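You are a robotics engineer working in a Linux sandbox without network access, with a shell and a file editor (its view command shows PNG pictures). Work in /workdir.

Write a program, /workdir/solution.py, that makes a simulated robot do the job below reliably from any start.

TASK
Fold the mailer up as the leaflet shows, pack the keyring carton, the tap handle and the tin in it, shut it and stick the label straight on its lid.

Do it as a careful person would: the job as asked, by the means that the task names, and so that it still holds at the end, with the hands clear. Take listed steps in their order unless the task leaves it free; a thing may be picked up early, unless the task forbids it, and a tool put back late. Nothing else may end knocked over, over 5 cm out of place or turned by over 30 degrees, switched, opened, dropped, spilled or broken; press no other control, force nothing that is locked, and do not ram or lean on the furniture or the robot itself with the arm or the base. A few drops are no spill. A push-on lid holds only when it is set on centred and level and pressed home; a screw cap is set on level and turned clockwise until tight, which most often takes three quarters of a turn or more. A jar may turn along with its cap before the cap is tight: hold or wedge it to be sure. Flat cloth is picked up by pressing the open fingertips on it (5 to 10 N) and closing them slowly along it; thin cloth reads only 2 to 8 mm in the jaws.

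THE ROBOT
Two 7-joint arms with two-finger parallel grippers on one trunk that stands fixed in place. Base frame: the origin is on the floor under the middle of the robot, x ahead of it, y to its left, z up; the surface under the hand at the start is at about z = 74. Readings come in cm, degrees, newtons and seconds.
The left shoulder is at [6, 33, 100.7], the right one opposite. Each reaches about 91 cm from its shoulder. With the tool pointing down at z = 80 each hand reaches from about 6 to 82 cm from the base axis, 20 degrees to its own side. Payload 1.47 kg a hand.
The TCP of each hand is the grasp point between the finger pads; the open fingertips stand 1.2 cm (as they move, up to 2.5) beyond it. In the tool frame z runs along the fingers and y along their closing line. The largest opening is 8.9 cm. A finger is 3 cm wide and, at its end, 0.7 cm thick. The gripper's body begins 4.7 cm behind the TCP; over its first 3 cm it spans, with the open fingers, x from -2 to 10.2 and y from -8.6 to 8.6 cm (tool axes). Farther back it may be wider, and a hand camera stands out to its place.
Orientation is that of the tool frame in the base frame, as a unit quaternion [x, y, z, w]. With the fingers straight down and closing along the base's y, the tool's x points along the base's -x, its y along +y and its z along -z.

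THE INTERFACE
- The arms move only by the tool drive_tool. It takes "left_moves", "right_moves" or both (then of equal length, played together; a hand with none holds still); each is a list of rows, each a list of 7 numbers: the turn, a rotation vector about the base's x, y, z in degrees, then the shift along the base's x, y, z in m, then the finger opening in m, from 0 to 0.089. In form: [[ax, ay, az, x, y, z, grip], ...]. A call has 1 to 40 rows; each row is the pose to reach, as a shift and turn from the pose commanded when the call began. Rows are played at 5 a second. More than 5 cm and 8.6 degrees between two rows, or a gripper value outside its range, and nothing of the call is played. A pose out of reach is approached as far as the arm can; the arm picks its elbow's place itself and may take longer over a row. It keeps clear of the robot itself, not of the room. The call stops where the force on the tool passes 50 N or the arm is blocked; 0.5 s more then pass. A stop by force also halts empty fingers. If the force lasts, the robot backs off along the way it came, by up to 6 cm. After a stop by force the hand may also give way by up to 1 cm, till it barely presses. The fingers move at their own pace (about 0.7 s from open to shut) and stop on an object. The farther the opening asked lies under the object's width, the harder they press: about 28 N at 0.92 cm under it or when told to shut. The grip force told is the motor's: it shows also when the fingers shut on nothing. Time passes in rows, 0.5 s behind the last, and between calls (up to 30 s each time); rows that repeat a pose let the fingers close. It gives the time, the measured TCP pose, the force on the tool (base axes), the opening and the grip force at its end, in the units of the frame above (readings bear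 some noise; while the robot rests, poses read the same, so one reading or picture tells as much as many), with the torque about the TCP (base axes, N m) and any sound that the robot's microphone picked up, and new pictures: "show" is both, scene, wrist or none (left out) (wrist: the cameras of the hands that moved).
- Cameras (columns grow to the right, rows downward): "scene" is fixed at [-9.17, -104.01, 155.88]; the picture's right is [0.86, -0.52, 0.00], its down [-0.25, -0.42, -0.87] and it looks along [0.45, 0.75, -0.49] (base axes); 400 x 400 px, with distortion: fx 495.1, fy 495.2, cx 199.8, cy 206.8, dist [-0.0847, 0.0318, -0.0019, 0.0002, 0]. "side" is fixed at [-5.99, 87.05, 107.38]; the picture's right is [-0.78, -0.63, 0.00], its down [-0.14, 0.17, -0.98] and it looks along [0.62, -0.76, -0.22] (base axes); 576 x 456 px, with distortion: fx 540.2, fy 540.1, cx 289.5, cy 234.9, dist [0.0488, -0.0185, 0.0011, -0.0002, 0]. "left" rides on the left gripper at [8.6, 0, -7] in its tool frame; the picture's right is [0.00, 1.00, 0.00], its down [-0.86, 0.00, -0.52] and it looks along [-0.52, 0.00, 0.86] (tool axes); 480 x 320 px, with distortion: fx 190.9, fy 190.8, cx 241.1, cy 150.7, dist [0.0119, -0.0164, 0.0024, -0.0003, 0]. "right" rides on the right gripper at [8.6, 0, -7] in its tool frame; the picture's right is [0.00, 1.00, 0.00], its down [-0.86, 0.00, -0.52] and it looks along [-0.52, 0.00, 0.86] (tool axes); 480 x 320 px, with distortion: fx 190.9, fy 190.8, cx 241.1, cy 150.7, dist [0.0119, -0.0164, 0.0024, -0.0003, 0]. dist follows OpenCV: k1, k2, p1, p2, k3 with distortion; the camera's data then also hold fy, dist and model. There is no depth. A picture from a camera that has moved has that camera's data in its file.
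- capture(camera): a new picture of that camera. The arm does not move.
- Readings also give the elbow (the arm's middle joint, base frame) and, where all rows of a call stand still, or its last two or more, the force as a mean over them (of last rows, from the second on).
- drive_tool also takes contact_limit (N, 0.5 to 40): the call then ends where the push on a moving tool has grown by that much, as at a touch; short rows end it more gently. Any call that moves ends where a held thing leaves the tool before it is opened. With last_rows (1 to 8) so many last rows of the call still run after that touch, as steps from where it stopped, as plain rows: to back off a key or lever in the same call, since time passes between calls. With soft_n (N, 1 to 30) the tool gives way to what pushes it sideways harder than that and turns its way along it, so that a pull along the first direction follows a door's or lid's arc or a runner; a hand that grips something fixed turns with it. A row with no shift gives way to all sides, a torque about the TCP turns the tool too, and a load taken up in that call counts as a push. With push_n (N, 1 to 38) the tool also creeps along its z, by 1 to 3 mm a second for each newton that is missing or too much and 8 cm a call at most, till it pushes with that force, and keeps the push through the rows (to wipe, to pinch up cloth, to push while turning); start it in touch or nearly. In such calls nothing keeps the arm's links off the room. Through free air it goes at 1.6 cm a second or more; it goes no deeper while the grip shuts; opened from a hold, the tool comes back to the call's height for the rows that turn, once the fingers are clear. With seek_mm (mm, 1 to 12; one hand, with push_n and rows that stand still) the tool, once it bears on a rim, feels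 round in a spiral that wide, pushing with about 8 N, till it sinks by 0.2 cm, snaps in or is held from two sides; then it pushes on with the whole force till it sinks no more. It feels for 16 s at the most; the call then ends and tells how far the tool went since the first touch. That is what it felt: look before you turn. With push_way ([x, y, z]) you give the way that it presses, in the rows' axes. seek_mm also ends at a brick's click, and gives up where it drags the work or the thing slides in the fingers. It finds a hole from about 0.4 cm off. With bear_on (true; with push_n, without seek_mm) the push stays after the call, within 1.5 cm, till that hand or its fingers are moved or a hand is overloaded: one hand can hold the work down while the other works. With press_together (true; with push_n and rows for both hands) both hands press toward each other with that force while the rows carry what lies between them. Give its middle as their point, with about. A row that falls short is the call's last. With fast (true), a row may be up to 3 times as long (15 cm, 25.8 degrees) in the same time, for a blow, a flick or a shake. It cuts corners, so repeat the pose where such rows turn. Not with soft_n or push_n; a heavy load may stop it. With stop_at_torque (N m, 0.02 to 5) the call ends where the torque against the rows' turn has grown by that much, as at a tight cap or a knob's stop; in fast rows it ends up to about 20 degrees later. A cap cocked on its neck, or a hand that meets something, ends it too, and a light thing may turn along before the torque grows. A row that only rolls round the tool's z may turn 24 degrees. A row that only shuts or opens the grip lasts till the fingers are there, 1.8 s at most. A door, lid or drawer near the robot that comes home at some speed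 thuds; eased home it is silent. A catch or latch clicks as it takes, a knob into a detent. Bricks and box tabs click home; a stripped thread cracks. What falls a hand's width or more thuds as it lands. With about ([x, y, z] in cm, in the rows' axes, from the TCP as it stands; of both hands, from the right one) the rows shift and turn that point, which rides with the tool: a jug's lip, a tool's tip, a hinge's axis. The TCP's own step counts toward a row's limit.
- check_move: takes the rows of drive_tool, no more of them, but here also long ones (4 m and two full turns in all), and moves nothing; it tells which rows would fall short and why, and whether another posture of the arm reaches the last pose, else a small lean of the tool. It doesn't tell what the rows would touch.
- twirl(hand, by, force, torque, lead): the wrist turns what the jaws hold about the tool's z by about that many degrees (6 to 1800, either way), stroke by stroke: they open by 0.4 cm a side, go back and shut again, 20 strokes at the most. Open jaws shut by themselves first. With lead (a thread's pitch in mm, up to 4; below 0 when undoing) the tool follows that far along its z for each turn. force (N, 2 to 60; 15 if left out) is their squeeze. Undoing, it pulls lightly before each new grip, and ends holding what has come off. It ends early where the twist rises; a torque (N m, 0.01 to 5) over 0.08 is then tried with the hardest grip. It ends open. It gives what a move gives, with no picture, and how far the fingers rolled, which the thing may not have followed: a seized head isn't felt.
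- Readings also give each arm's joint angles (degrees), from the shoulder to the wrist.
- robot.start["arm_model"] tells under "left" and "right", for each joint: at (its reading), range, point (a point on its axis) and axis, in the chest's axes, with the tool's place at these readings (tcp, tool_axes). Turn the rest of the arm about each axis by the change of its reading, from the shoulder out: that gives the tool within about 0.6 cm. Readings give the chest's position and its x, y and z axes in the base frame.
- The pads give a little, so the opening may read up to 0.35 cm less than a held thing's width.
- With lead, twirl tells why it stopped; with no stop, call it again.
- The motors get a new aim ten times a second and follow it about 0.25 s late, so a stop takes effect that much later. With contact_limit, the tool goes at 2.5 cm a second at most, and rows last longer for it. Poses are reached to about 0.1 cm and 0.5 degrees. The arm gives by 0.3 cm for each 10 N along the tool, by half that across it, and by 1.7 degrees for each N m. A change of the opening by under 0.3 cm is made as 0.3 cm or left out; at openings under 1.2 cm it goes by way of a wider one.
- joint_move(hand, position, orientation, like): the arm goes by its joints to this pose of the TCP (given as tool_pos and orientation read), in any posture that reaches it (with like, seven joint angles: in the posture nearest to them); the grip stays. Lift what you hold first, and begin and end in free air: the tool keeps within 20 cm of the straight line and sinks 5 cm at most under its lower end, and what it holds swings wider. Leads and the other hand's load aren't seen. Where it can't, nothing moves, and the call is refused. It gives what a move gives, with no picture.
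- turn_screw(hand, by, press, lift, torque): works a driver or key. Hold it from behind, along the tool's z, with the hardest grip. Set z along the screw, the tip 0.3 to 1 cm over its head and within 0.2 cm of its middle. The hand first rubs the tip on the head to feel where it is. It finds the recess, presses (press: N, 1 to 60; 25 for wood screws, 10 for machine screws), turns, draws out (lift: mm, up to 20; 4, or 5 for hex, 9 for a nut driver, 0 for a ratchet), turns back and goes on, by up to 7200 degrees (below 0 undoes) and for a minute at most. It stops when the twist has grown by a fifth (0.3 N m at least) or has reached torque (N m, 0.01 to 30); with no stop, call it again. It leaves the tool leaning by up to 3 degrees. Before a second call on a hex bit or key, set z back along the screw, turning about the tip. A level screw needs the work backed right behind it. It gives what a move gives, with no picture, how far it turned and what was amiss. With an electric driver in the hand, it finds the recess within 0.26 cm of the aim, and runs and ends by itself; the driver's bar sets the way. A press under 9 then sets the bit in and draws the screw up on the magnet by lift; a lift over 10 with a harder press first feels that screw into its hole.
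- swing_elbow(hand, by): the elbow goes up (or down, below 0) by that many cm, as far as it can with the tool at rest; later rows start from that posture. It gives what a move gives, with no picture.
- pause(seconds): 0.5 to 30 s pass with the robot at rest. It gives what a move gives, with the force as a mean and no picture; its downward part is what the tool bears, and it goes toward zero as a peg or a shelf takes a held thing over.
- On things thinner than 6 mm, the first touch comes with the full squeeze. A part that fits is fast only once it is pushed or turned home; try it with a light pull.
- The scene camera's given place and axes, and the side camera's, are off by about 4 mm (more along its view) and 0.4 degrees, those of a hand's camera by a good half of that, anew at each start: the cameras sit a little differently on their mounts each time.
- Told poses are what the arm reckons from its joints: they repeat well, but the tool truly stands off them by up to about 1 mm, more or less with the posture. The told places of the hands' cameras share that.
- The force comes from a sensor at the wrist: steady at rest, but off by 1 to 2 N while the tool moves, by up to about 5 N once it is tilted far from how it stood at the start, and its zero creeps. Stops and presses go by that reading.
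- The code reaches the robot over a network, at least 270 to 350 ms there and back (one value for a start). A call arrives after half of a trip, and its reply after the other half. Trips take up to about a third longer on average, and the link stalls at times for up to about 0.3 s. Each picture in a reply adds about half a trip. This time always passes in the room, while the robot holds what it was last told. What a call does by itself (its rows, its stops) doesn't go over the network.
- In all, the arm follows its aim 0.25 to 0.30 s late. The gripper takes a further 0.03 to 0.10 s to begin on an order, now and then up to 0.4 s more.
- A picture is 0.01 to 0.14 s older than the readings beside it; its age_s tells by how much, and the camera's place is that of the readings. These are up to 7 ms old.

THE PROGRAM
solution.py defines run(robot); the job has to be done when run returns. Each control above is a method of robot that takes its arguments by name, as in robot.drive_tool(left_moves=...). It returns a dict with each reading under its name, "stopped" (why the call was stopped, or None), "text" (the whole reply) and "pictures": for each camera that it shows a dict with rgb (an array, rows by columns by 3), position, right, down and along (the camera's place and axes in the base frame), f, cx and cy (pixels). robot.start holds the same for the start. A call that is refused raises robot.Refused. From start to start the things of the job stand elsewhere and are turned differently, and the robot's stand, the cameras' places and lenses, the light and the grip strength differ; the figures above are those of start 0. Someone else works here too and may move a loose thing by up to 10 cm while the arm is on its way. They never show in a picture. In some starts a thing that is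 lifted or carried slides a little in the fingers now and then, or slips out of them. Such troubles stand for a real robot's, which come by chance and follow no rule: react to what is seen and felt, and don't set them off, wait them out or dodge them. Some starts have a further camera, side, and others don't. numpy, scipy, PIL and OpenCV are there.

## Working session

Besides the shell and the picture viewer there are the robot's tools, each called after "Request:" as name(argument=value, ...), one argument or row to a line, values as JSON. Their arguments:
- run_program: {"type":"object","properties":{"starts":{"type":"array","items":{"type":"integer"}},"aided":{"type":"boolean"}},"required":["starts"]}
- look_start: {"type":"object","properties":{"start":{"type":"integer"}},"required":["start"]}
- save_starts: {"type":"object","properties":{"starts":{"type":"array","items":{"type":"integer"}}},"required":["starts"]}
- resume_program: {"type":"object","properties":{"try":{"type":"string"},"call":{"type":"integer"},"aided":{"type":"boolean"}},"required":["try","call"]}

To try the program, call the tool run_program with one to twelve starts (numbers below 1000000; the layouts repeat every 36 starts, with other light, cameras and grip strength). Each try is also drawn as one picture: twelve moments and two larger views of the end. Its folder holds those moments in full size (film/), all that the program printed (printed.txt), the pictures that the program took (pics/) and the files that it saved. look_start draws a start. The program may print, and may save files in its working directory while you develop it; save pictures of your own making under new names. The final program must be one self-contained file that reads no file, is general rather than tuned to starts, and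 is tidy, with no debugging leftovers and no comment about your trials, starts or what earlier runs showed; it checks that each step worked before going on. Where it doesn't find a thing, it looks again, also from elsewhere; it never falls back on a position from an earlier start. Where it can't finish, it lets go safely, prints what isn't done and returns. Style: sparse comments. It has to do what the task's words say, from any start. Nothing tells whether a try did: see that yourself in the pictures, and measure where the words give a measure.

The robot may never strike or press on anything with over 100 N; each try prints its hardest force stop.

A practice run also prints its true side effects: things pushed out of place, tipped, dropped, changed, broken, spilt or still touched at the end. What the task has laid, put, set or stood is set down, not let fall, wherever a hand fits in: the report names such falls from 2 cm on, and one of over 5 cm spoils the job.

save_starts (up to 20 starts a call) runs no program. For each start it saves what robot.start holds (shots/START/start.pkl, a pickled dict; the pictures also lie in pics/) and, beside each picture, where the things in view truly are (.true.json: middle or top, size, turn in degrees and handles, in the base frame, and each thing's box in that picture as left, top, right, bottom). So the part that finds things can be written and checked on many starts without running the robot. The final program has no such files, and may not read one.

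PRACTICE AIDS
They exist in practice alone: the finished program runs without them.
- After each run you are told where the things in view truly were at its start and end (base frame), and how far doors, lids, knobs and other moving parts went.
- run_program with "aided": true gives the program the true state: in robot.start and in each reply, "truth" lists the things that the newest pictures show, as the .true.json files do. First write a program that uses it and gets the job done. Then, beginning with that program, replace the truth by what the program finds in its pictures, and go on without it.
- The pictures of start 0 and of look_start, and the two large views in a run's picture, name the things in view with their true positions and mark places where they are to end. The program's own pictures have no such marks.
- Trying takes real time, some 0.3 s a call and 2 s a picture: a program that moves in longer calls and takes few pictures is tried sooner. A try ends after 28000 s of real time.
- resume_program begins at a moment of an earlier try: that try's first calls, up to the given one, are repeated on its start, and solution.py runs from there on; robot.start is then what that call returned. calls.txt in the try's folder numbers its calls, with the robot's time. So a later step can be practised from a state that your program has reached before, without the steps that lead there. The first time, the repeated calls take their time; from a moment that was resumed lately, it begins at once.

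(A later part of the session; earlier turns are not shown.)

```bash
cd /workdir && wc -l src/* && cat exp.py
```

```text
      0 src/__pycache__
    149 src/a_core.py
    136 src/b_arms.py
    145 src/c_mailer.py
    374 src/d_eyes.py
    375 src/e_moves.py
    114 src/f_layout.py
    459 src/g_job.py
   1752 totalwc: src/__pycache__: Is a directory
```

```bash
cd /workdir && cat exp.py; cat src/a_core.py src/b_arms.py
```

```text
def slides():
    job=Job(robot); A=job.arms; k0=ticket('sl1')
    for s in HAND: job.go_home(s)
    def pose():
        T.clear(); job.eyes.take('scene'); st,known=true_state(job.state)
        if 'pose' not in known: job.eyes.take('left'); job.eyes.take('right'); st,known=true_state(job.state)
        job.state=st; return st[:3].copy()
    job.state=np.zeros(19); job.find_blank(); pose()
    V=[dict(),dict(force=16),dict(force=25,step=2.8),dict(force=3.5,step=0.7),dict(step=0.45),dict(r=19),dict(pitch=0,x=0),dict(grip=6),dict(push=8),dict(follow=1),dict(r=14,force=16,step=2.8),dict(pitch=0,x=0,grip=6,follow=1),dict(r=5),dict(pitch=30),dict(roll=90,pitch=25,x=0)]
    for j in range(6):
        v=V[(k0*3+j)%len(V)]; p0=pose(); turn=-25 if wrap(p0[2]-wrap(p0[2],180)*0)>0 else 25
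        force,step,r,grip=v.get('force',8),v.get('step',1.4),v.get('r',10),v.get('grip',0)
        poses=p0+np.linspace(0,[0,0,turn],int(25*0.25/step)+3); paths={s:np.c_[carried([(0,r*s)],poses)[:,0],np.full(len(poses),TABLE+CARD)] for s in HAND}
        def stage(A,path,s,press_only=False):
            away=path[:,:2]-SHOULDER[s]
            F,R=Frame(path[0],bearing(away[0]+away[-1]),path[0,2]),tool(s,0,v.get('roll',180),v.get('pitch',ramp(norm(away).max(),35,78,5,35)))
            press(A,s,lambda h: F.tip([0,0,h],R,grip,x=v.get('x',-1.5)),force,force/24)
        try:
            for s in HAND: job.begin(s,paths[s],stage)
            for s in HAND: stage(A,paths[s],s)
            f0=[A.force(s).round(0).tolist() for s in HAND]; p1=pose()
            rows={s:[(A.cmd[s][0]+q-paths[s][0],rz((P[2]-p0[2])*v.get('follow',0))*A.cmd[s][1],grip) for q,P in zip(paths[s][1:],poses[1:])] for s in HAND}
            A.send(rows,**(dict(push_n=v['push'],push_way=[0,0,-1]) if 'push' in v else {}))
            f1=[A.force(s).round(0).tolist() for s in HAND]; p2=pose()
            print('RES',v,'pressed',(p1-p0).round(1).tolist(),'got %.2f'%((p2-p1)[2]/turn),(p2-p1)[:2].round(1).tolist(),f0,f1)
        except (Trouble,robot.Refused) as e: print('RES',v,e)
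        for s in HAND: A.go(s,[A.shifted(s,UP*10)])
def sides(run):
    job=revive(robot,run); A=job.arms; k=ticket('sd1'+run); s=1
    if run[-2:]=='71' and k==0:
        B=job.box; A.heard=''
        A.go(s, [side_jaw(B, s, *side_point(90, 82, 4.1), grip) for grip in (0, 1.5, 3, 4.5, 6, 7.2)], step=1.5, dwell=3)
        A.go(s, [side_jaw(B, s, -4.5, h, grip) for h, grip in ((5.5, 7.2), (5.5, 7.2), (5.2, 6))], step=0.8)
        close_side(A,B,s); seat_side(A,B,s); job.finish(s); print('heard',A.heard); job.look({('outer',1):90})
    else:
        job.let_go(1); job.look({('outer',1):50,('top',1):50,('inner',1):20})
        for _ in range(2):
            if 1 not in job.locked: job.side(1)
if robot.start['clock']<1: slides()
else: sides('050_start71' if robot.start['right_tool_pos'][1]<-5 else '050_start60')
"""Folds a cardboard mailer, packs three things in it, shuts it and labels it.

Lengths are in cm and angles in degrees. The mailer's frame has its origin under the middle of the base,
u toward the lid, v to the left and h up. s is 1 for the left hand or side and -1 for the right.
"""
import re
from collections import Counter
from dataclasses import dataclass
from functools import partial

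import cv2
import numpy as np
from scipy.spatial.transform import Rotation as Rot

TABLE = 74.0
HAND = {1: 'left', -1: 'right'}
SHOULDER = {1: np.array([6, 33]), -1: np.array([6, -33])}
DOWN = Rot.from_quat([0, 1, 0, 0])
UP = np.array([0, 0, 1.0])
CARD = 0.27
HALF_U, HALF_V, EAR_V, WALL = 5.15, 9.33, 9.0, 6.83
OUTER, TOP, INNER, LID, FLAP = 6.79, 0.7, 6.58, 9.94, 6.08


class Trouble(Exception):
    """A move went wrong; the step may be tried again."""


class Unfinished(Exception):
    """The job can't go on."""


def rx(d): return Rot.from_euler('x', d, degrees=True)
def ry(d): return Rot.from_euler('y', d, degrees=True)
def rz(d): return Rot.from_euler('z', d, degrees=True)
def cos(d): return np.cos(np.radians(d))
def sin(d): return np.sin(np.radians(d))
def ray(d): return np.array([cos(d), sin(d)])
def bearing(d): return np.degrees(np.arctan2(d[1], d[0]))
def norm(d): return np.linalg.norm(d, axis=-1)
def wrap(d, period=360): return (d + period / 2) % period - period / 2
def ramp(x, x0, x1, y0, y1): return float(np.interp(x, [x0, x1], [y0, y1]))
def not_within(x, low, high): return x < low or x > high


def tool(s, lean=0, roll=0, pitch=0):
    """Hand s leans to its own side and (pitch) to the robot; roll 0 has the camera in front, 90 inward."""
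    return ry(-pitch) * rx(-s * lean) * rz(s * roll) * DOWN


def tip_length(grip):
    return float(np.interp(grip, [0, 3, 6, 7.5, 8.9], [2.45, 2.47, 2.08, 1.72, 1.2]))


class Frame:
    def __init__(self, origin, yaw, z=TABLE):
        self.o = np.array([origin[0], origin[1], z], float)
        self.yaw = yaw
        self.R = rz(yaw)

    def at(self, p): return self.o + self.R.apply(p)
    def local(self, p): return self.R.inv().apply(np.asarray(p, float) - self.o)

    def tip(self, p, R, grip=0, x=0, y=0):
        """The pose that puts the point (x, y) of the fingertips' plane at p."""
        R = self.R * R
        return self.at(p) - R.apply([x, y, tip_length(grip)]), R, grip


def backed(pose, by):
    return pose[0] - pose[1].apply([0, 0, by]), pose[1], pose[2]


def between(a, b, step=4.0, turn=8.4, count=None):
    """Poses from a (left out) to b."""
    spin = (b[1] * a[1].inv()).as_rotvec()
    count = count or max(1, int(np.ceil(max(norm(b[0] - a[0]) / step, np.degrees(norm(spin)) / turn) - 1e-6)))
    return [(a[0] + (b[0] - a[0]) * t, Rot.from_rotvec(spin * t) * a[1], a[2] + (b[2] - a[2]) * t)
            for t in np.arange(1, count + 1) / count]


def rolling(a, b):
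    """The two straight ways from pose a to pose b: rolling the short way round, and the long way."""
    def split(R):
        z = R.apply(UP)
        axis = np.cross(-UP, z)
        tilt = axis / max(norm(axis), 1e-9) * np.arccos(np.clip(-z[2], -1, 1))
        return tilt, bearing(Rot.from_rotvec(-tilt).apply(R.apply([-1, 0, 0])))
    (tilt0, roll0), (tilt1, roll1) = split(a[1]), split(b[1])
    short, ways = wrap(roll1 - roll0), []
    for turn in (short, short - np.copysign(360, short)):
        count = int(max(norm(b[0] - a[0]) / 4.5, np.hypot(turn, np.degrees(norm(tilt1 - tilt0))) / 8)) + 1
        ways.append([(a[0] + (b[0] - a[0]) * t, Rot.from_rotvec(tilt0 + (tilt1 - tilt0) * t) * rz(roll0 + turn * t) * DOWN,
                      a[2] + (b[2] - a[2]) * t) for t in np.arange(1, count + 1) / count])
    return ways


class Chain:
    """An arm's kinematics, for many postures at once. Like the robot, it follows the tool with the least joint motion."""

    def __init__(self, s, model, chest):
        self.s, self.at, self.limits = s, np.array(model['at']), np.array(model['range'])
        self.points, self.axes = np.array(model['point']) + chest, np.array(model['axis'])
        self.tcp, self.turn = np.array(model['tcp']) + chest, np.array(model['tool_axes']).T
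        self.skew = [np.cross(np.eye(3), a / norm(a)) for a in self.axes]
        self.seeds = np.random.default_rng(0).uniform([-90, -50, -90, 60, -130, 20, -180], [90, 60, 90, 140, 130, 120, 180], (160, 7))

    def place(self, q):
        M, t, points, axes = np.tile(np.eye(3), (len(q), 1, 1)), np.zeros((len(q), 3)), [], []
        for p, a, K, by in zip(self.points, self.axes, self.skew, np.radians(q - self.at).T[..., None, None]):
            points.append(M @ p + t)
            axes.append(M @ a)
            M = M @ (np.eye(3) + np.sin(by) * K + (1 - np.cos(by)) * (K @ K))
            t = points[-1] - M @ p
        return M @ self.tcp + t, M @ self.turn, np.stack(points, 1), np.stack(axes, 1)

    def reach(self, q, pose, steps=6):
        goal = pose[1].as_matrix()
        for step in range(steps + 1):
            p, M, points, axes = self.place(q)
            error = np.c_[(pose[0] - p) / 25, Rot.from_matrix(goal @ M.transpose(0, 2, 1)).as_rotvec()]
            there = norm(error) < 4e-3
            if there.all() or step == steps:
                return q, there, points
            J = np.concatenate([np.cross(axes, p[:, None] - points) / 25, axes], 2)
            change = (J @ np.linalg.solve(J.transpose(0, 2, 1) @ J + 1e-4 * np.eye(6), error[..., None]))[..., 0]
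            q = q + np.degrees(change * np.minimum(1, 0.4 / (np.abs(change).max(1, keepdims=True) + 1e-9)))

    def postures(self, pose):
        q, there, _ = self.reach(self.seeds, pose, 25)
        return wrap(q[there])

    def follow(self, q, way):
        """How much room each posture keeps along the way, in degrees: to the stops, to singular places and to the table."""
        room = np.full(len(q), 90.0)
        for pose in way:
            alive = room > -60
            if not alive.any():
                break
            before = q[alive]
            now, there, points = self.reach(before, pose)
            elbow, wrist = points[:, 3], points[:, 5]
            room[alive] = np.min([
                room[alive], (now - self.limits[:, 0]).min(1), (self.limits[:, 1] - now).min(1), np.where(there, 90, -90),
                now[:, 3] - 30, 35 - np.abs(now - before).max(1),
                2 * (elbow[:, 2] - TABLE - 18), 2 * (self.s * elbow[:, 1] - 12), 4 * (wrist[:, 2] - TABLE - 10.5)], 0)
            q = q.copy()
            q[alive] = now
        return room
from a_core import *


class Arms:
    def __init__(self, robot):
        self.robot, self.last, self.loaded = robot, robot.start, False
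        self.chains = {s: Chain(s, robot.start['arm_model'][HAND[s]], robot.start['chest position']) for s in HAND}
        self.cmd = {s: (*self.pose(s), min(8.9, self.opening(s))) for s in HAND}
        self.heard, self.zero = '', {s: 0 for s in HAND}

    def pose(self, s): return np.array(self.last[HAND[s] + '_tool_pos'], float), Rot.from_quat(self.last[HAND[s] + '_orientation'])
    def force(self, s): return np.array(self.last[HAND[s] + '_ft_force'], float) - self.zero[s]
    def tare(self, s): self.zero[s] += self.force(s)
    def opening(self, s): return float(self.last[HAND[s] + '_opening'])
    def joints(self, s): return np.array([self.last[HAND[s] + '_joint angles']], float)
    def sync(self, s): self.cmd[s] = (*self.pose(s), self.cmd[s][2])

    def shifted(self, s, d, grip=None):
        p, R, g = self.cmd[s]
        return p + d, R, g if grip is None else grip

    def rows(self, way, s, step, turn):
        return [row for a, b in zip([self.cmd[s], *way], way) for row in between(a, b, step, turn)]

    def send(self, rows, **options):
        """Plays as many of the hands' rows as go in one call. Returns how far it came, and whether that was short."""
        moves = {HAND[s] + '_moves': [[*np.degrees((R * self.cmd[s][1].inv()).as_rotvec()).tolist(), *((p - self.cmd[s][0]) / 100).tolist(),
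                                       float(np.clip(g / 100, 0, 0.089))] for p, R, g in way[:40]] for s, way in rows.items()}
        self.last = self.robot.drive_tool(**moves, **options)
        stopped, text = self.last['stopped'], self.last['text']
        self.heard += ' '.join(re.findall('heard: (.*)', text))
        cut = re.search(r'(?:stopped in|out of reach.*?) row (\d+)', stopped or text)
        for s, way in rows.items():
            done = min(int(cut.group(1)) if cut else 40, len(way))
            self.cmd[s] = way[done - 1]
        for s in HAND if stopped else rows if cut or 'push_n' in options else ():
            self.sync(s)
        return done, bool(stopped or cut)

    def go(self, s, way, step=4.5, turn=8.4, dwell=0, **options):
        """Drives hand s through [(position, rotation, opening), ...]; False where it ended at the touch asked for."""
        rows = self.rows(way, s, step, turn) + [way[-1]] * dwell
        while rows:
            other = self.cmd[-s]
            done, short = self.send({s: rows}, **options)
            aim, rows, stopped = rows[done - 1], rows[done:], self.last['stopped']
            if stopped:
                if 'as much as was asked' in stopped:
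                    return False
                if self.loaded or 'left the tool' not in stopped:
                    raise Trouble(stopped)
                if norm(other[0] - self.cmd[-s][0]) > 0.1:
                    self.go(-s, [other])
                rows = [aim, *rows]
            elif short and (norm(self.cmd[s][0] - aim[0]) > 1 or (self.cmd[s][1] * aim[1].inv()).magnitude() > 0.1):
                raise Trouble(f'the {HAND[s]} arm fell short')
            if short:
                rows = self.rows(rows, s, step, turn)
        return True

    def together(self, rows):
        """Drives the hands through their rows in step."""
        for k in range(0, max(map(len, rows.values())), 40):
            if self.send({s: way[k:] for s, way in rows.items()})[1]:
                raise Trouble(self.last['stopped'] or 'an arm fell short')

    def room(self, s, way):
        chain = self.chains[s]
        return chain.follow(chain.postures(way[0]), way).max(initial=-90)

    def prepare(self, s, way, park):
        """Brings the hand to the way's first pose, in a posture from which the arm can follow the rest.

        The posture is changed, where that is needed, in the free air at park.
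        """
        chain, now = self.chains[s], self.joints(s)
        leads = rolling(self.cmd[s], way[0])
        rooms = [chain.follow(now, lead + way)[0] for lead in leads]
        pick = int(rooms[0] < min(rooms[1], 10))
        if rooms[pick] < 6:
            there = (park, *way[0][1:])
            postures = chain.postures(there)
            room = chain.follow(postures, between(there, way[0]) + way)
            ranked = np.argsort(0.02 * np.abs(postures - now).sum(1) - np.minimum(room, 16))
            for k in [k for k in ranked if room[k] > rooms[pick] + 3][:4]:
                try:
                    self.go(s, [self.shifted(s, UP * max(TABLE + 31 - self.cmd[s][0][2], 0), there[2])])
                except Trouble:
                    pass
                try:
                    self.last = self.robot.joint_move(hand=HAND[s], position=park.tolist(), orientation=there[1].as_quat().tolist(),
                                                      like=postures[k].tolist())
                except self.robot.Refused:
                    continue
                self.sync(s)
                break
            leads = rolling(self.cmd[s], way[0])
            pick = int(np.argmax([min(chain.follow(self.joints(s), lead + way)[0], 10) for lead in leads]))
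        self.go(s, leads[pick])


class Rehearsal(Arms):
    """Stands in for the arms and only notes the poses asked of them."""

    def __init__(self, arms):
        self.cmd, self.loaded, self.heard, self.way = dict(arms.cmd), False, '', []

    def pose(self, s): return self.cmd[s][:2]
    def force(self, s): return np.full(3, np.nan)
    def tare(self, s): pass
    def opening(self, s): return np.nan

    def go(self, s, way, **_):
        if not self.way:
            self.cmd[s] = way[0]
        self.way += self.rows(way, s, 4.5, 8.4)
        self.cmd[s] = way[-1]
        return True

    def together(self, rows):
        for s, way in rows.items():
            self.go(s, way[::3] + way[-1:])


def away_from(pose):
    p, R, grip = backed(pose, 8)
    return [(p, R, grip), (np.r_[p[:2], max(p[2], TABLE + 19)], R, grip)]


def rehearse(arms, B, s, stages):
    """The poses that the stages lead the hand through, coming and going along its own axis."""
    stand_in = Rehearsal(arms)
    for stage in stages:
        stage(stand_in, B, s)
    way = stand_in.way
    return [backed(way[0], 8), backed(way[0], 4), *way, backed(way[-1], 4), *away_from(way[-1])]
```

```bash
cd /workdir && cat src/g_job.py
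```

```text
from f_layout import *


def tip_of(pose): return pose[0] + pose[1].apply([0, 0, tip_length(pose[2])])
def turned(pose, like): return Frame((0, 0), 0, 0).tip(tip_of(pose), like[1], like[2])


def overhead(s, point, h=20):
    """A pose from which the hand's camera sees the point, past the fingers."""
    away = point[:2] - SHOULDER[s]
    return backed(Frame(point, bearing(away) / 2, point[2]).tip([0, 0, 0], tool(s, 0, 90, ramp(norm(away), 52, 78, 0, 32))), h)


class Job:
    def __init__(self, robot):
        self.arms = Arms(robot)
        self.eyes = Eyes(self.arms)
        self.state, self.items, self.label, self.edge = None, {}, None, None
        self.holds, self.locked, self.folding = dict.fromkeys(HAND), set(), False

    @property
    def box(self): return Box(self.state)

    # Moving

    def home(self, s):
        if self.folding:
            return Frame(self.state[:2], np.clip(wrap(self.state[2]), -25, 25)).tip([-8, 20 * s, 23], tool(s, 40, 45))
        return np.array([52, 26 * s, TABLE + 38]), tool(s, 38, 90), 0

    def travel(self, s, way):
        x, y, _ = self.arms.cmd[s][0]
        self.arms.prepare(s, way, np.array([np.clip(x, 35, 50), s * max(s * y, 24), TABLE + 36]))

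    def ready(self, s, B, *stages):
        """Turns the hand where it stands, in a posture that suits the stages."""
        way = rehearse(self.arms, B, s, stages)
        first = turned(self.arms.cmd[s], way[0])
        self.travel(s, [first, *between(first, way[0]), *way])
        return way[0]

    def begin(self, s, B, *stages):
        self.arms.go(s, [self.ready(s, B, *stages)])

    def go_home(self, s):
        self.travel(s, [self.home(s)])

    def finish(self, s):
        self.arms.go(s, away_from(self.arms.cmd[s]))
        self.go_home(s)

    def work(self, s, *stages, frame=None):
        B = frame or self.box
        self.begin(s, B, *stages)
        for stage in stages:
            stage(self.arms, B, s)
        self.finish(s)

    def hold(self, s, holder):
        """Has hand s hold the mailer, and frees the other. A half-raised lid would tip the blank if both let go."""
        for _ in range(3):
            B = self.box
            if self.holds[s]:
                held, at = self.holds[s]
                if held is holder and norm(at.o - B.o) < 1.3 and abs(at.yaw - B.yaw) < 5:
                    return
                if held is hold_base and holder is hold_side:
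                    self.hold(-s, hold_side)
                else:
                    self.let_go(s)
            if self.holds[-s] and holder is not hold_side:
                self.let_go(-s)
            self.begin(s, B, holder)
            holder(self.arms, B, s)
            self.holds[s] = holder, B
            if self.holds[-s]:
                self.let_go(-s)
            self.look({'front': 90} if holder is hold_front else {})
        raise Trouble("the mailer doesn't stay where it is held")

    def let_go(self, s):
        A, self.holds[s] = self.arms, None
        if norm(tip_of(A.cmd[s]) - tip_of(self.home(s))) > 6 and A.cmd[s][0][2] < TABLE + 30:
            if A.cmd[s][2] < A.opening(s) - 0.1:
                A.go(s, [A.shifted(s, 0, min(A.opening(s) + 2.5, 8.9))], dwell=2)
            A.go(s, [A.shifted(s, 1.5 * UP), *away_from(A.shifted(s, 1.5 * UP))])
        self.go_home(s)

    def free_hands(self):
        self.arms.loaded = False
        for s in sorted(HAND, key=lambda s: bool(self.holds[s])):
            for _ in range(3):
                try:
                    self.let_go(s)
                    break
                except Trouble as trouble:
                    print(f'Drawing back: {trouble}')

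    def attempt(self, action, *arguments):
        try:
            action(*arguments)
            return True
        except (Trouble, self.arms.robot.Refused) as trouble:
            print(f'Trouble: {trouble}')
            self.free_hands()
            return False

    # Looking

    def survey(self):
        A, E = self.arms, self.eyes
        for x, y in ((52, 24), (42, 36), (60, 20)):
            for s in sorted(HAND, key=lambda s: s * A.cmd[s][0][1]):
                self.travel(s, [(np.array([x, y * s, TABLE + 38]), tool(s, 0, 90), 0)])
            views = [E.take(name) for name in HAND.values()]
            for s in HAND:
                self.go_home(s)
            views += [E.take(name) for name in HAND.values()]
            self.state, self.edge = E.find_blank([E.take('scene')] + views), E.table_edge(views)
            if self.state is not None:
                break
        else:
            raise Unfinished("the mailer wasn't found")
        table = Plan((self.edge, -65), (55, 130), 0.4)
        near = Plan((self.edge, -60), (42, 70), 0.4)
        score, self.label = max((E.find_label(view, near, self.edge) for view in views[1::2]), key=lambda found: found[0])
        if score < 0.9:
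            self.seek_label()
        for item in ITEMS:
            score, F = max((E.find_item(item, view, table, self.edge, self.state) for view in views[::2]), key=lambda found: found[0])
            self.items[item] = F
            if score < 0.45:
                self.seek(item)
        known = [placed(outline, self.box) for outline in BLANK] + [placed(item.outline, F) for item, F in self.items.items()]
        return Layout(A, self.edge, self.label, E.find_leaflet(views[0], ROOM, known))

    def lookouts(self, s, last, z):
        """Looks from over the place where a thing was last, then from elsewhere: yields each view with the area to search."""
        places = [(x, y * s, z) for y in (30, 45, 12) for x in (self.edge + 12, self.edge + 30)]
        for k, place in enumerate(([last.o] if last else []) + places):
            near = last and not k
            self.travel(s, [overhead(s, np.array(place), 20 if near else 30)])
            yield self.eyes.take(HAND[s]), around(np.array(place), 15 if near else 24, 0.25 if near else 0.35)

    def seek(self, item):
        for _ in range(2):
            for k, (view, plan) in enumerate(self.lookouts(1, self.items[item], TABLE)):
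                score, F = self.eyes.find_item(item, view, plan, self.edge, self.state)
                if score > 0.45:
                    close = k == 0 and norm(F.o - self.items[item].o) < 6
                    self.items[item], found = self.eyes.fit_item(item, view, F)
                    if close:
                        return self.items[item]
                    break
        raise Unfinished(f"the {item.name} wasn't found")

    def seek_label(self):
        for _ in range(2):
            last = self.label
            for k, (view, plan) in enumerate(self.lookouts(-1, last, LABEL_Z)):
                score, F = self.eyes.find_label(view, plan, self.edge)
                if score > 0.9:
                    self.label, found = self.eyes.fit_label(view, F)
                    if last and k == 0 and norm(F.o - last.o) < 6:
                        return self.label
                    break
        raise Unfinished("the label wasn't found")

    def look(self, expected=None):
        """Finds how the mailer stands now; expected are the angles at which creases that were worked on should rest."""
        for rise in (0, 8, 16):
            state = self.eyes.track([self.eyes.take(name) for name in HAND.values()], self.state, expected or {})
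            if state is not None:
                self.state = state
                return
            self.free_hands()
            for s in HAND:
                self.travel(s, [backed(self.home(s), rise)])
        raise Unfinished('the mailer was lost from sight')

    # Making room

    def slide(self, poses, z, spots, force=5, step=2.8):
        """Takes a thing through the poses (x, y, yaw) by pressing on it; spots tells where, for each hand."""
        lengths = np.cumsum(np.r_[0, norm(np.diff(poses, axis=0) * [1, 1, 0.25]) + 1e-6])
        marks = np.linspace(0, lengths[-1], int(lengths[-1] / step) + 3)
        poses = np.stack([np.interp(marks, lengths, part) for part in poses.T], 1)
        paths = {s: np.c_[carried([spot], poses)[:, 0], np.full(len(poses), z)] for s, spot in spots.items()}
        for s in paths:
            self.begin(s, paths[s], lambda A, path, s: slide(A, {s: path}, force))
        slide(self.arms, paths, force)

    def drag(self, item, spot):
        F = self.items[item]
        self.slide(np.array([[*F.o[:2], 0], [*spot, 0]]), TABLE + item.thick, {1: (0, 0)}, 7, 1.4)
        self.items[item] = Frame(spot, F.yaw)
        self.arms.go(1, [backed(self.arms.cmd[1], 14)])

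    def shove(self, route):
        """Slides the blank along the route, as far as one stroke goes."""
        stroke = route[np.abs(route[:, 2] - route[0, 2]) <= 70]
        across = ray(90 - (stroke[0, 2] + stroke[-1, 2]) / 2)
        self.slide(stroke, TABLE + CARD, {s: 10 * s * across for s in HAND})
        self.state[:3] = *carried([(-PIVOT, 0)], stroke[-1])[0], stroke[-1, 2]
        for s in HAND:
            self.finish(s)

    def make_room(self):
        layout = self.survey()
        (goal, lead), drags = layout.work_place(self.state[:3], self.items), 0
        for k in range(16):
            route = layout.route(self.state[:3], goal, self.items)
            drag = layout.next_drag(self.state[:3], goal, lead, route, self.items) if drags < 7 else None
            if drag:
                drags += 1
                self.attempt(self.drag, *drag)
                self.seek(drag[0])
            elif (norm((route[-1] - route[0]) * [1, 1, 0.28]) > ramp(k - drags, 0, 8, 1.5, 4)
                  or self.room_for(lead, lift_back, frame=Box(self.state + np.pad([0.7], (0, len(self.state) - 1)))) < ramp(k - drags, 0, 8, 5, 0)):
                self.go_home(1)
                self.attempt(self.shove, route)
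                self.find_blank()
            else:
                self.state[2] = wrap(self.state[2])
                return lead
        raise Unfinished("the mailer couldn't be brought within reach")

    def find_blank(self):
        state = self.eyes.find_blank([self.eyes.take(name) for name in HAND.values()])
        if state is None:
            self.survey()
        else:
            self.state = state

    # Folding

    def held_work(self, s, holder, stage):
        self.hold(-s, holder)
        self.work(s, stage)

    def bend(self, s, holder, stage, expected):
        self.attempt(self.held_work, s, holder, stage)
        self.look(expected)

    def settle(self, wants):
        """Works on the first lack that wants() tells of, until there is none; it asks for less as tries go on."""
        tries = Counter()
        while lacks := [want for want in wants() if self.box.angles[want[0]] < want[1] * (1 - 0.07 * tries[want[:2]])]:
            crease, least, action, *arguments = lacks[0]
            tries[crease, least] += 1
            if tries[crease, least] > 4:
                raise Unfinished(f"the crease {crease} doesn't stay bent")
            action(*arguments)

    def wall_wants(self, lead):
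        """In their order: (crease, least angle, what to do about it)."""
        angles, bend = self.box.angles, self.bend
        if angles['back'] < 45:
            yield 'front', 19, bend, lead, hold_base, lift_front, {'front': 31}
        if angles['outer', -lead] < 25:
            yield 'back', 16, bend, lead, hold_base, lift_back, {'back': 25}
            if max(angles['back ear', s] for s in HAND) < 45:
                yield 'back', 83, bend, lead, hold_side, fold_back, {'back': 95, ('back ear', 1): -30, ('back ear', -1): -30}
            for s in (lead, -lead):
                yield ('back ear', s), 76, bend, s, hold_side, fold_back_ear, {('back ear', s): 90, 'back': 75}
            yield 'back', 84, bend, -lead, hold_side, square_back, {'back': 92}
            yield 'front', 58, bend, -lead, hold_side, fold_front, {'front': 72}
        for s in (-lead, lead):
            if angles['outer', s] < 25:
                yield ('front ear', s), 78, bend, s, hold_front, fold_front_ear, {('front ear', s): 92}
            if s not in self.locked:
                yield ('inner', s), np.inf, self.side, s

    def lock_side(self, s):
        self.hold(-s, hold_front)
        outer, roll = side_bends(self.box, s)
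        rise = [right_side] if outer > 25 and roll > 75 else [roll_side] if outer + roll > 40 else [lift_side, roll_side]
        self.work(s, *rise, close_side, seat_side)

    def side(self, s):
        """The tab clicks into its slot; without that hold the side springs back."""
        self.arms.heard, stood = '', self.box.angles['outer', s] > 84
        self.attempt(self.lock_side, s)
        if 'click' not in self.arms.heard:
            self.look({('outer', s): 50, ('top', s): 55, ('inner', s): 48})
            if not stood or self.box.angles['outer', s] < 84:
                return
        self.locked.add(s)
        for name, angle in (('outer', 90), ('top', 94), ('inner', 85), ('front ear', 90), ('back ear', 90)):
            self.state[SLOT[name, s]] = angle
        self.look({'back': 90})

    def fold_tray(self):
        lead = self.make_room()
        self.folding = True
        for s in HAND:
            self.go_home(s)
        self.find_blank()
        self.settle(partial(self.wall_wants, lead))
        self.free_hands()

    # Packing

    def carry_in(self, item, floor):
        A, B, F = self.arms, self.box, self.items[item]
        turns = [wrap(F.yaw + a - B.yaw - item.turn) for a in (0, 180)] if item.period else [0, 30, -30, 60, -60, 90]
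        others = np.array([G.o for other, G in self.items.items() if other is not item]).reshape(-1, 3)

        def stages(F): return lambda A, _, s: pick_up(A, F, s, item), partial(bring, item=item, F=F), partial(stow, item=item, floor=floor)

        def merit(F):
            near = min([9, *(norm(others - F.at([0, v, 0])).min(initial=9) for v in (-4, 4))])
            return min(A.room(1, rehearse(A, B, 1, stages(F))), 12) - 0.02 * abs(F.yaw - B.yaw - item.turn) + near
        F = max((Frame(F.o, B.yaw + item.turn + turn) for turn in turns), key=merit)
        self.begin(1, B, *stages(F))
        try:
            pick_up(A, F, 1, item)
            bring(A, B, 1, item, F)
            stow(A, B, 1, item, floor, self.slid(item, self.items[item].yaw - F.yaw))
        except Trouble:
            if A.loaded and A.opening(1) > item.width - item.squeeze + 0.4:
                put_back(A, B, 1, item, F)
            elif (np.abs(B.local(A.cmd[1][0])[:2]) < [4, 7]).all():
                return
            raise

    def slid(self, item, turn):
        """How far the held item lies off the fingers' middle, along u and v."""
        B = self.box
        held = Frame(B.at([0, 28, 0]), B.yaw + item.turn + turn, TABLE + 2.5)
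        F, found = self.eyes.fit_item(item, self.eyes.take('left'), held, 1.5)
        off = B.R.inv().apply(F.o - held.o)[:2] @ ray(item.turn) * (found > 0.55)
        if abs(off) > 1.5:
            raise Trouble(f'the {item.name} lies off centre in the fingers')
        return off * ray(item.turn)

    def pack(self):
        floor = CARD
        for item in ITEMS:
            for _ in range(5):
                self.seek(item)
                done = self.attempt(self.carry_in, item, floor)
                self.free_hands()
                self.look()
                if done:
                    break
            else:
                raise Unfinished(f"the {item.name} couldn't be packed")
            floor += item.thick
            del self.items[item]

    # Shutting

    def room_for(self, s, *stages, frame=None):
        return min(self.arms.room(s, rehearse(self.arms, frame or self.box, s, stages)), 10)

    def close_lid(self, s):
        A, B = self.arms, self.box
        self.begin(-s, B, back_up, catch_lid, press_lid)
        back_up(A, B, -s)
        self.begin(s, B, tuck_flap, leave_flap)
        tuck_flap(A, B, s)
        catch_lid(A, B, -s)
        leave_flap(A, B, s)
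        press_lid(A, B, -s)
        for hand in (s, -s):
            self.finish(hand)

    def lid_wants(self):
        for s in HAND:
            yield ('wing', s), 84, self.bend, s, hold_wall, fold_wing, {('wing', s): 93}
        s = max((-1, 1), key=lambda s: self.room_for(s, fold_flap))
        yield 'flap', 30, self.bend, s, hold_wall, fold_flap, {'flap': 44, 'lid': 3}

    def shut(self):
        self.settle(self.lid_wants)
        self.free_hands()
        self.look({name: self.box.angles[name] for name in ('lid', 'flap')})
        for _ in range(4):
            s = max((-1, 1), key=lambda s: min(self.room_for(s, tuck_flap, leave_flap), self.room_for(-s, back_up, catch_lid, press_lid)))
            self.look({'lid': 91, 'flap': 90} if self.attempt(self.close_lid, s) else {'lid': 20, 'flap': 65})
            if self.box.angles['lid'] > 86:
                return
        raise Unfinished("the lid doesn't stay shut")

    # Labelling

    def label_place(self, turn=0):
        B = Frame(self.state[:2], self.state[2] + turn)
        return Frame(B.at([0.2, -1.9, 0]), B.yaw, TABLE + 7)

    def label_stages(self, swing):
        return lambda A, _, s: peel_label(A, self.label, s, swing), partial(lay_label, swing=swing), partial(leave_label, swing=swing)

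    def label_grasp(self):
        """The swing of the hand about the label's corner, and the turn of the box, with which the arm can do it."""
        best = -np.inf, 0, 0
        for turn in (0, 20, 40, 60):
            for swing in (30, 15, 45, 0, 60, 75, 88):
                room = self.room_for(-1, *self.label_stages(swing), frame=self.label_place(turn))
                best = max(best, (room, swing, turn), key=lambda choice: choice[0])
                if room >= 7:
                    return swing, turn
        return best[1:]

    def turn_box(self, turn):
        self.slide(self.state[:3] + np.linspace(0, [0, 0, turn], 13), TABLE + 7, {s: (0, 7.5 * s) for s in HAND})
        self.state[2] += turn
        for s in HAND:
            self.finish(s)

    def stick_label(self, swing):
        A, F = self.arms, self.label_place()
        stages = self.label_stages(swing)
        pin = self.ready(1, F, pin_label)
        self.begin(-1, F, *stages)
        for stage in stages[:2]:
            stage(A, F, -1)
        A.go(1, [pin])
        pin_label(A, F, 1)
        stages[2](A, F, -1)
        self.finish(-1)
        self.let_go(1)

    def put_label(self):
        for _ in range(3):
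            self.seek_label()
            for _ in range(3):
                swing, turn = self.label_grasp()
                if not turn:
                    break
                self.go_home(-1)
                self.attempt(self.turn_box, turn)
                self.look()
            self.attempt(self.stick_label, swing)
            self.look()
            if self.label_on_lid():
                self.attempt(lambda: self.work(-1, smooth_label, frame=self.label_place()))
                return
        raise Unfinished("the label isn't on the lid")

    def label_on_lid(self):
        goal = self.label_place()
        F, found = self.eyes.fit_label(self.eyes.take('right'), goal, (2, 1.5, 1, 0.6, 0.3, 0.3))
        return found > 0.4


def run(robot):
    job = Job(robot)
    steps = [('folding the mailer', job.fold_tray), ('packing', job.pack),
             ('shutting the lid', job.shut), ('labelling', job.put_label)]
    for k, (_, step) in enumerate(steps):
        try:
            step()
        except (Unfinished, Trouble, robot.Refused) as reason:
            job.free_hands()
            print(f"Stopped, because {reason}. Not done: {', '.join(name for name, _ in steps[k:])}.")
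            return
    print('The mailer is packed, shut and labelled.')
```

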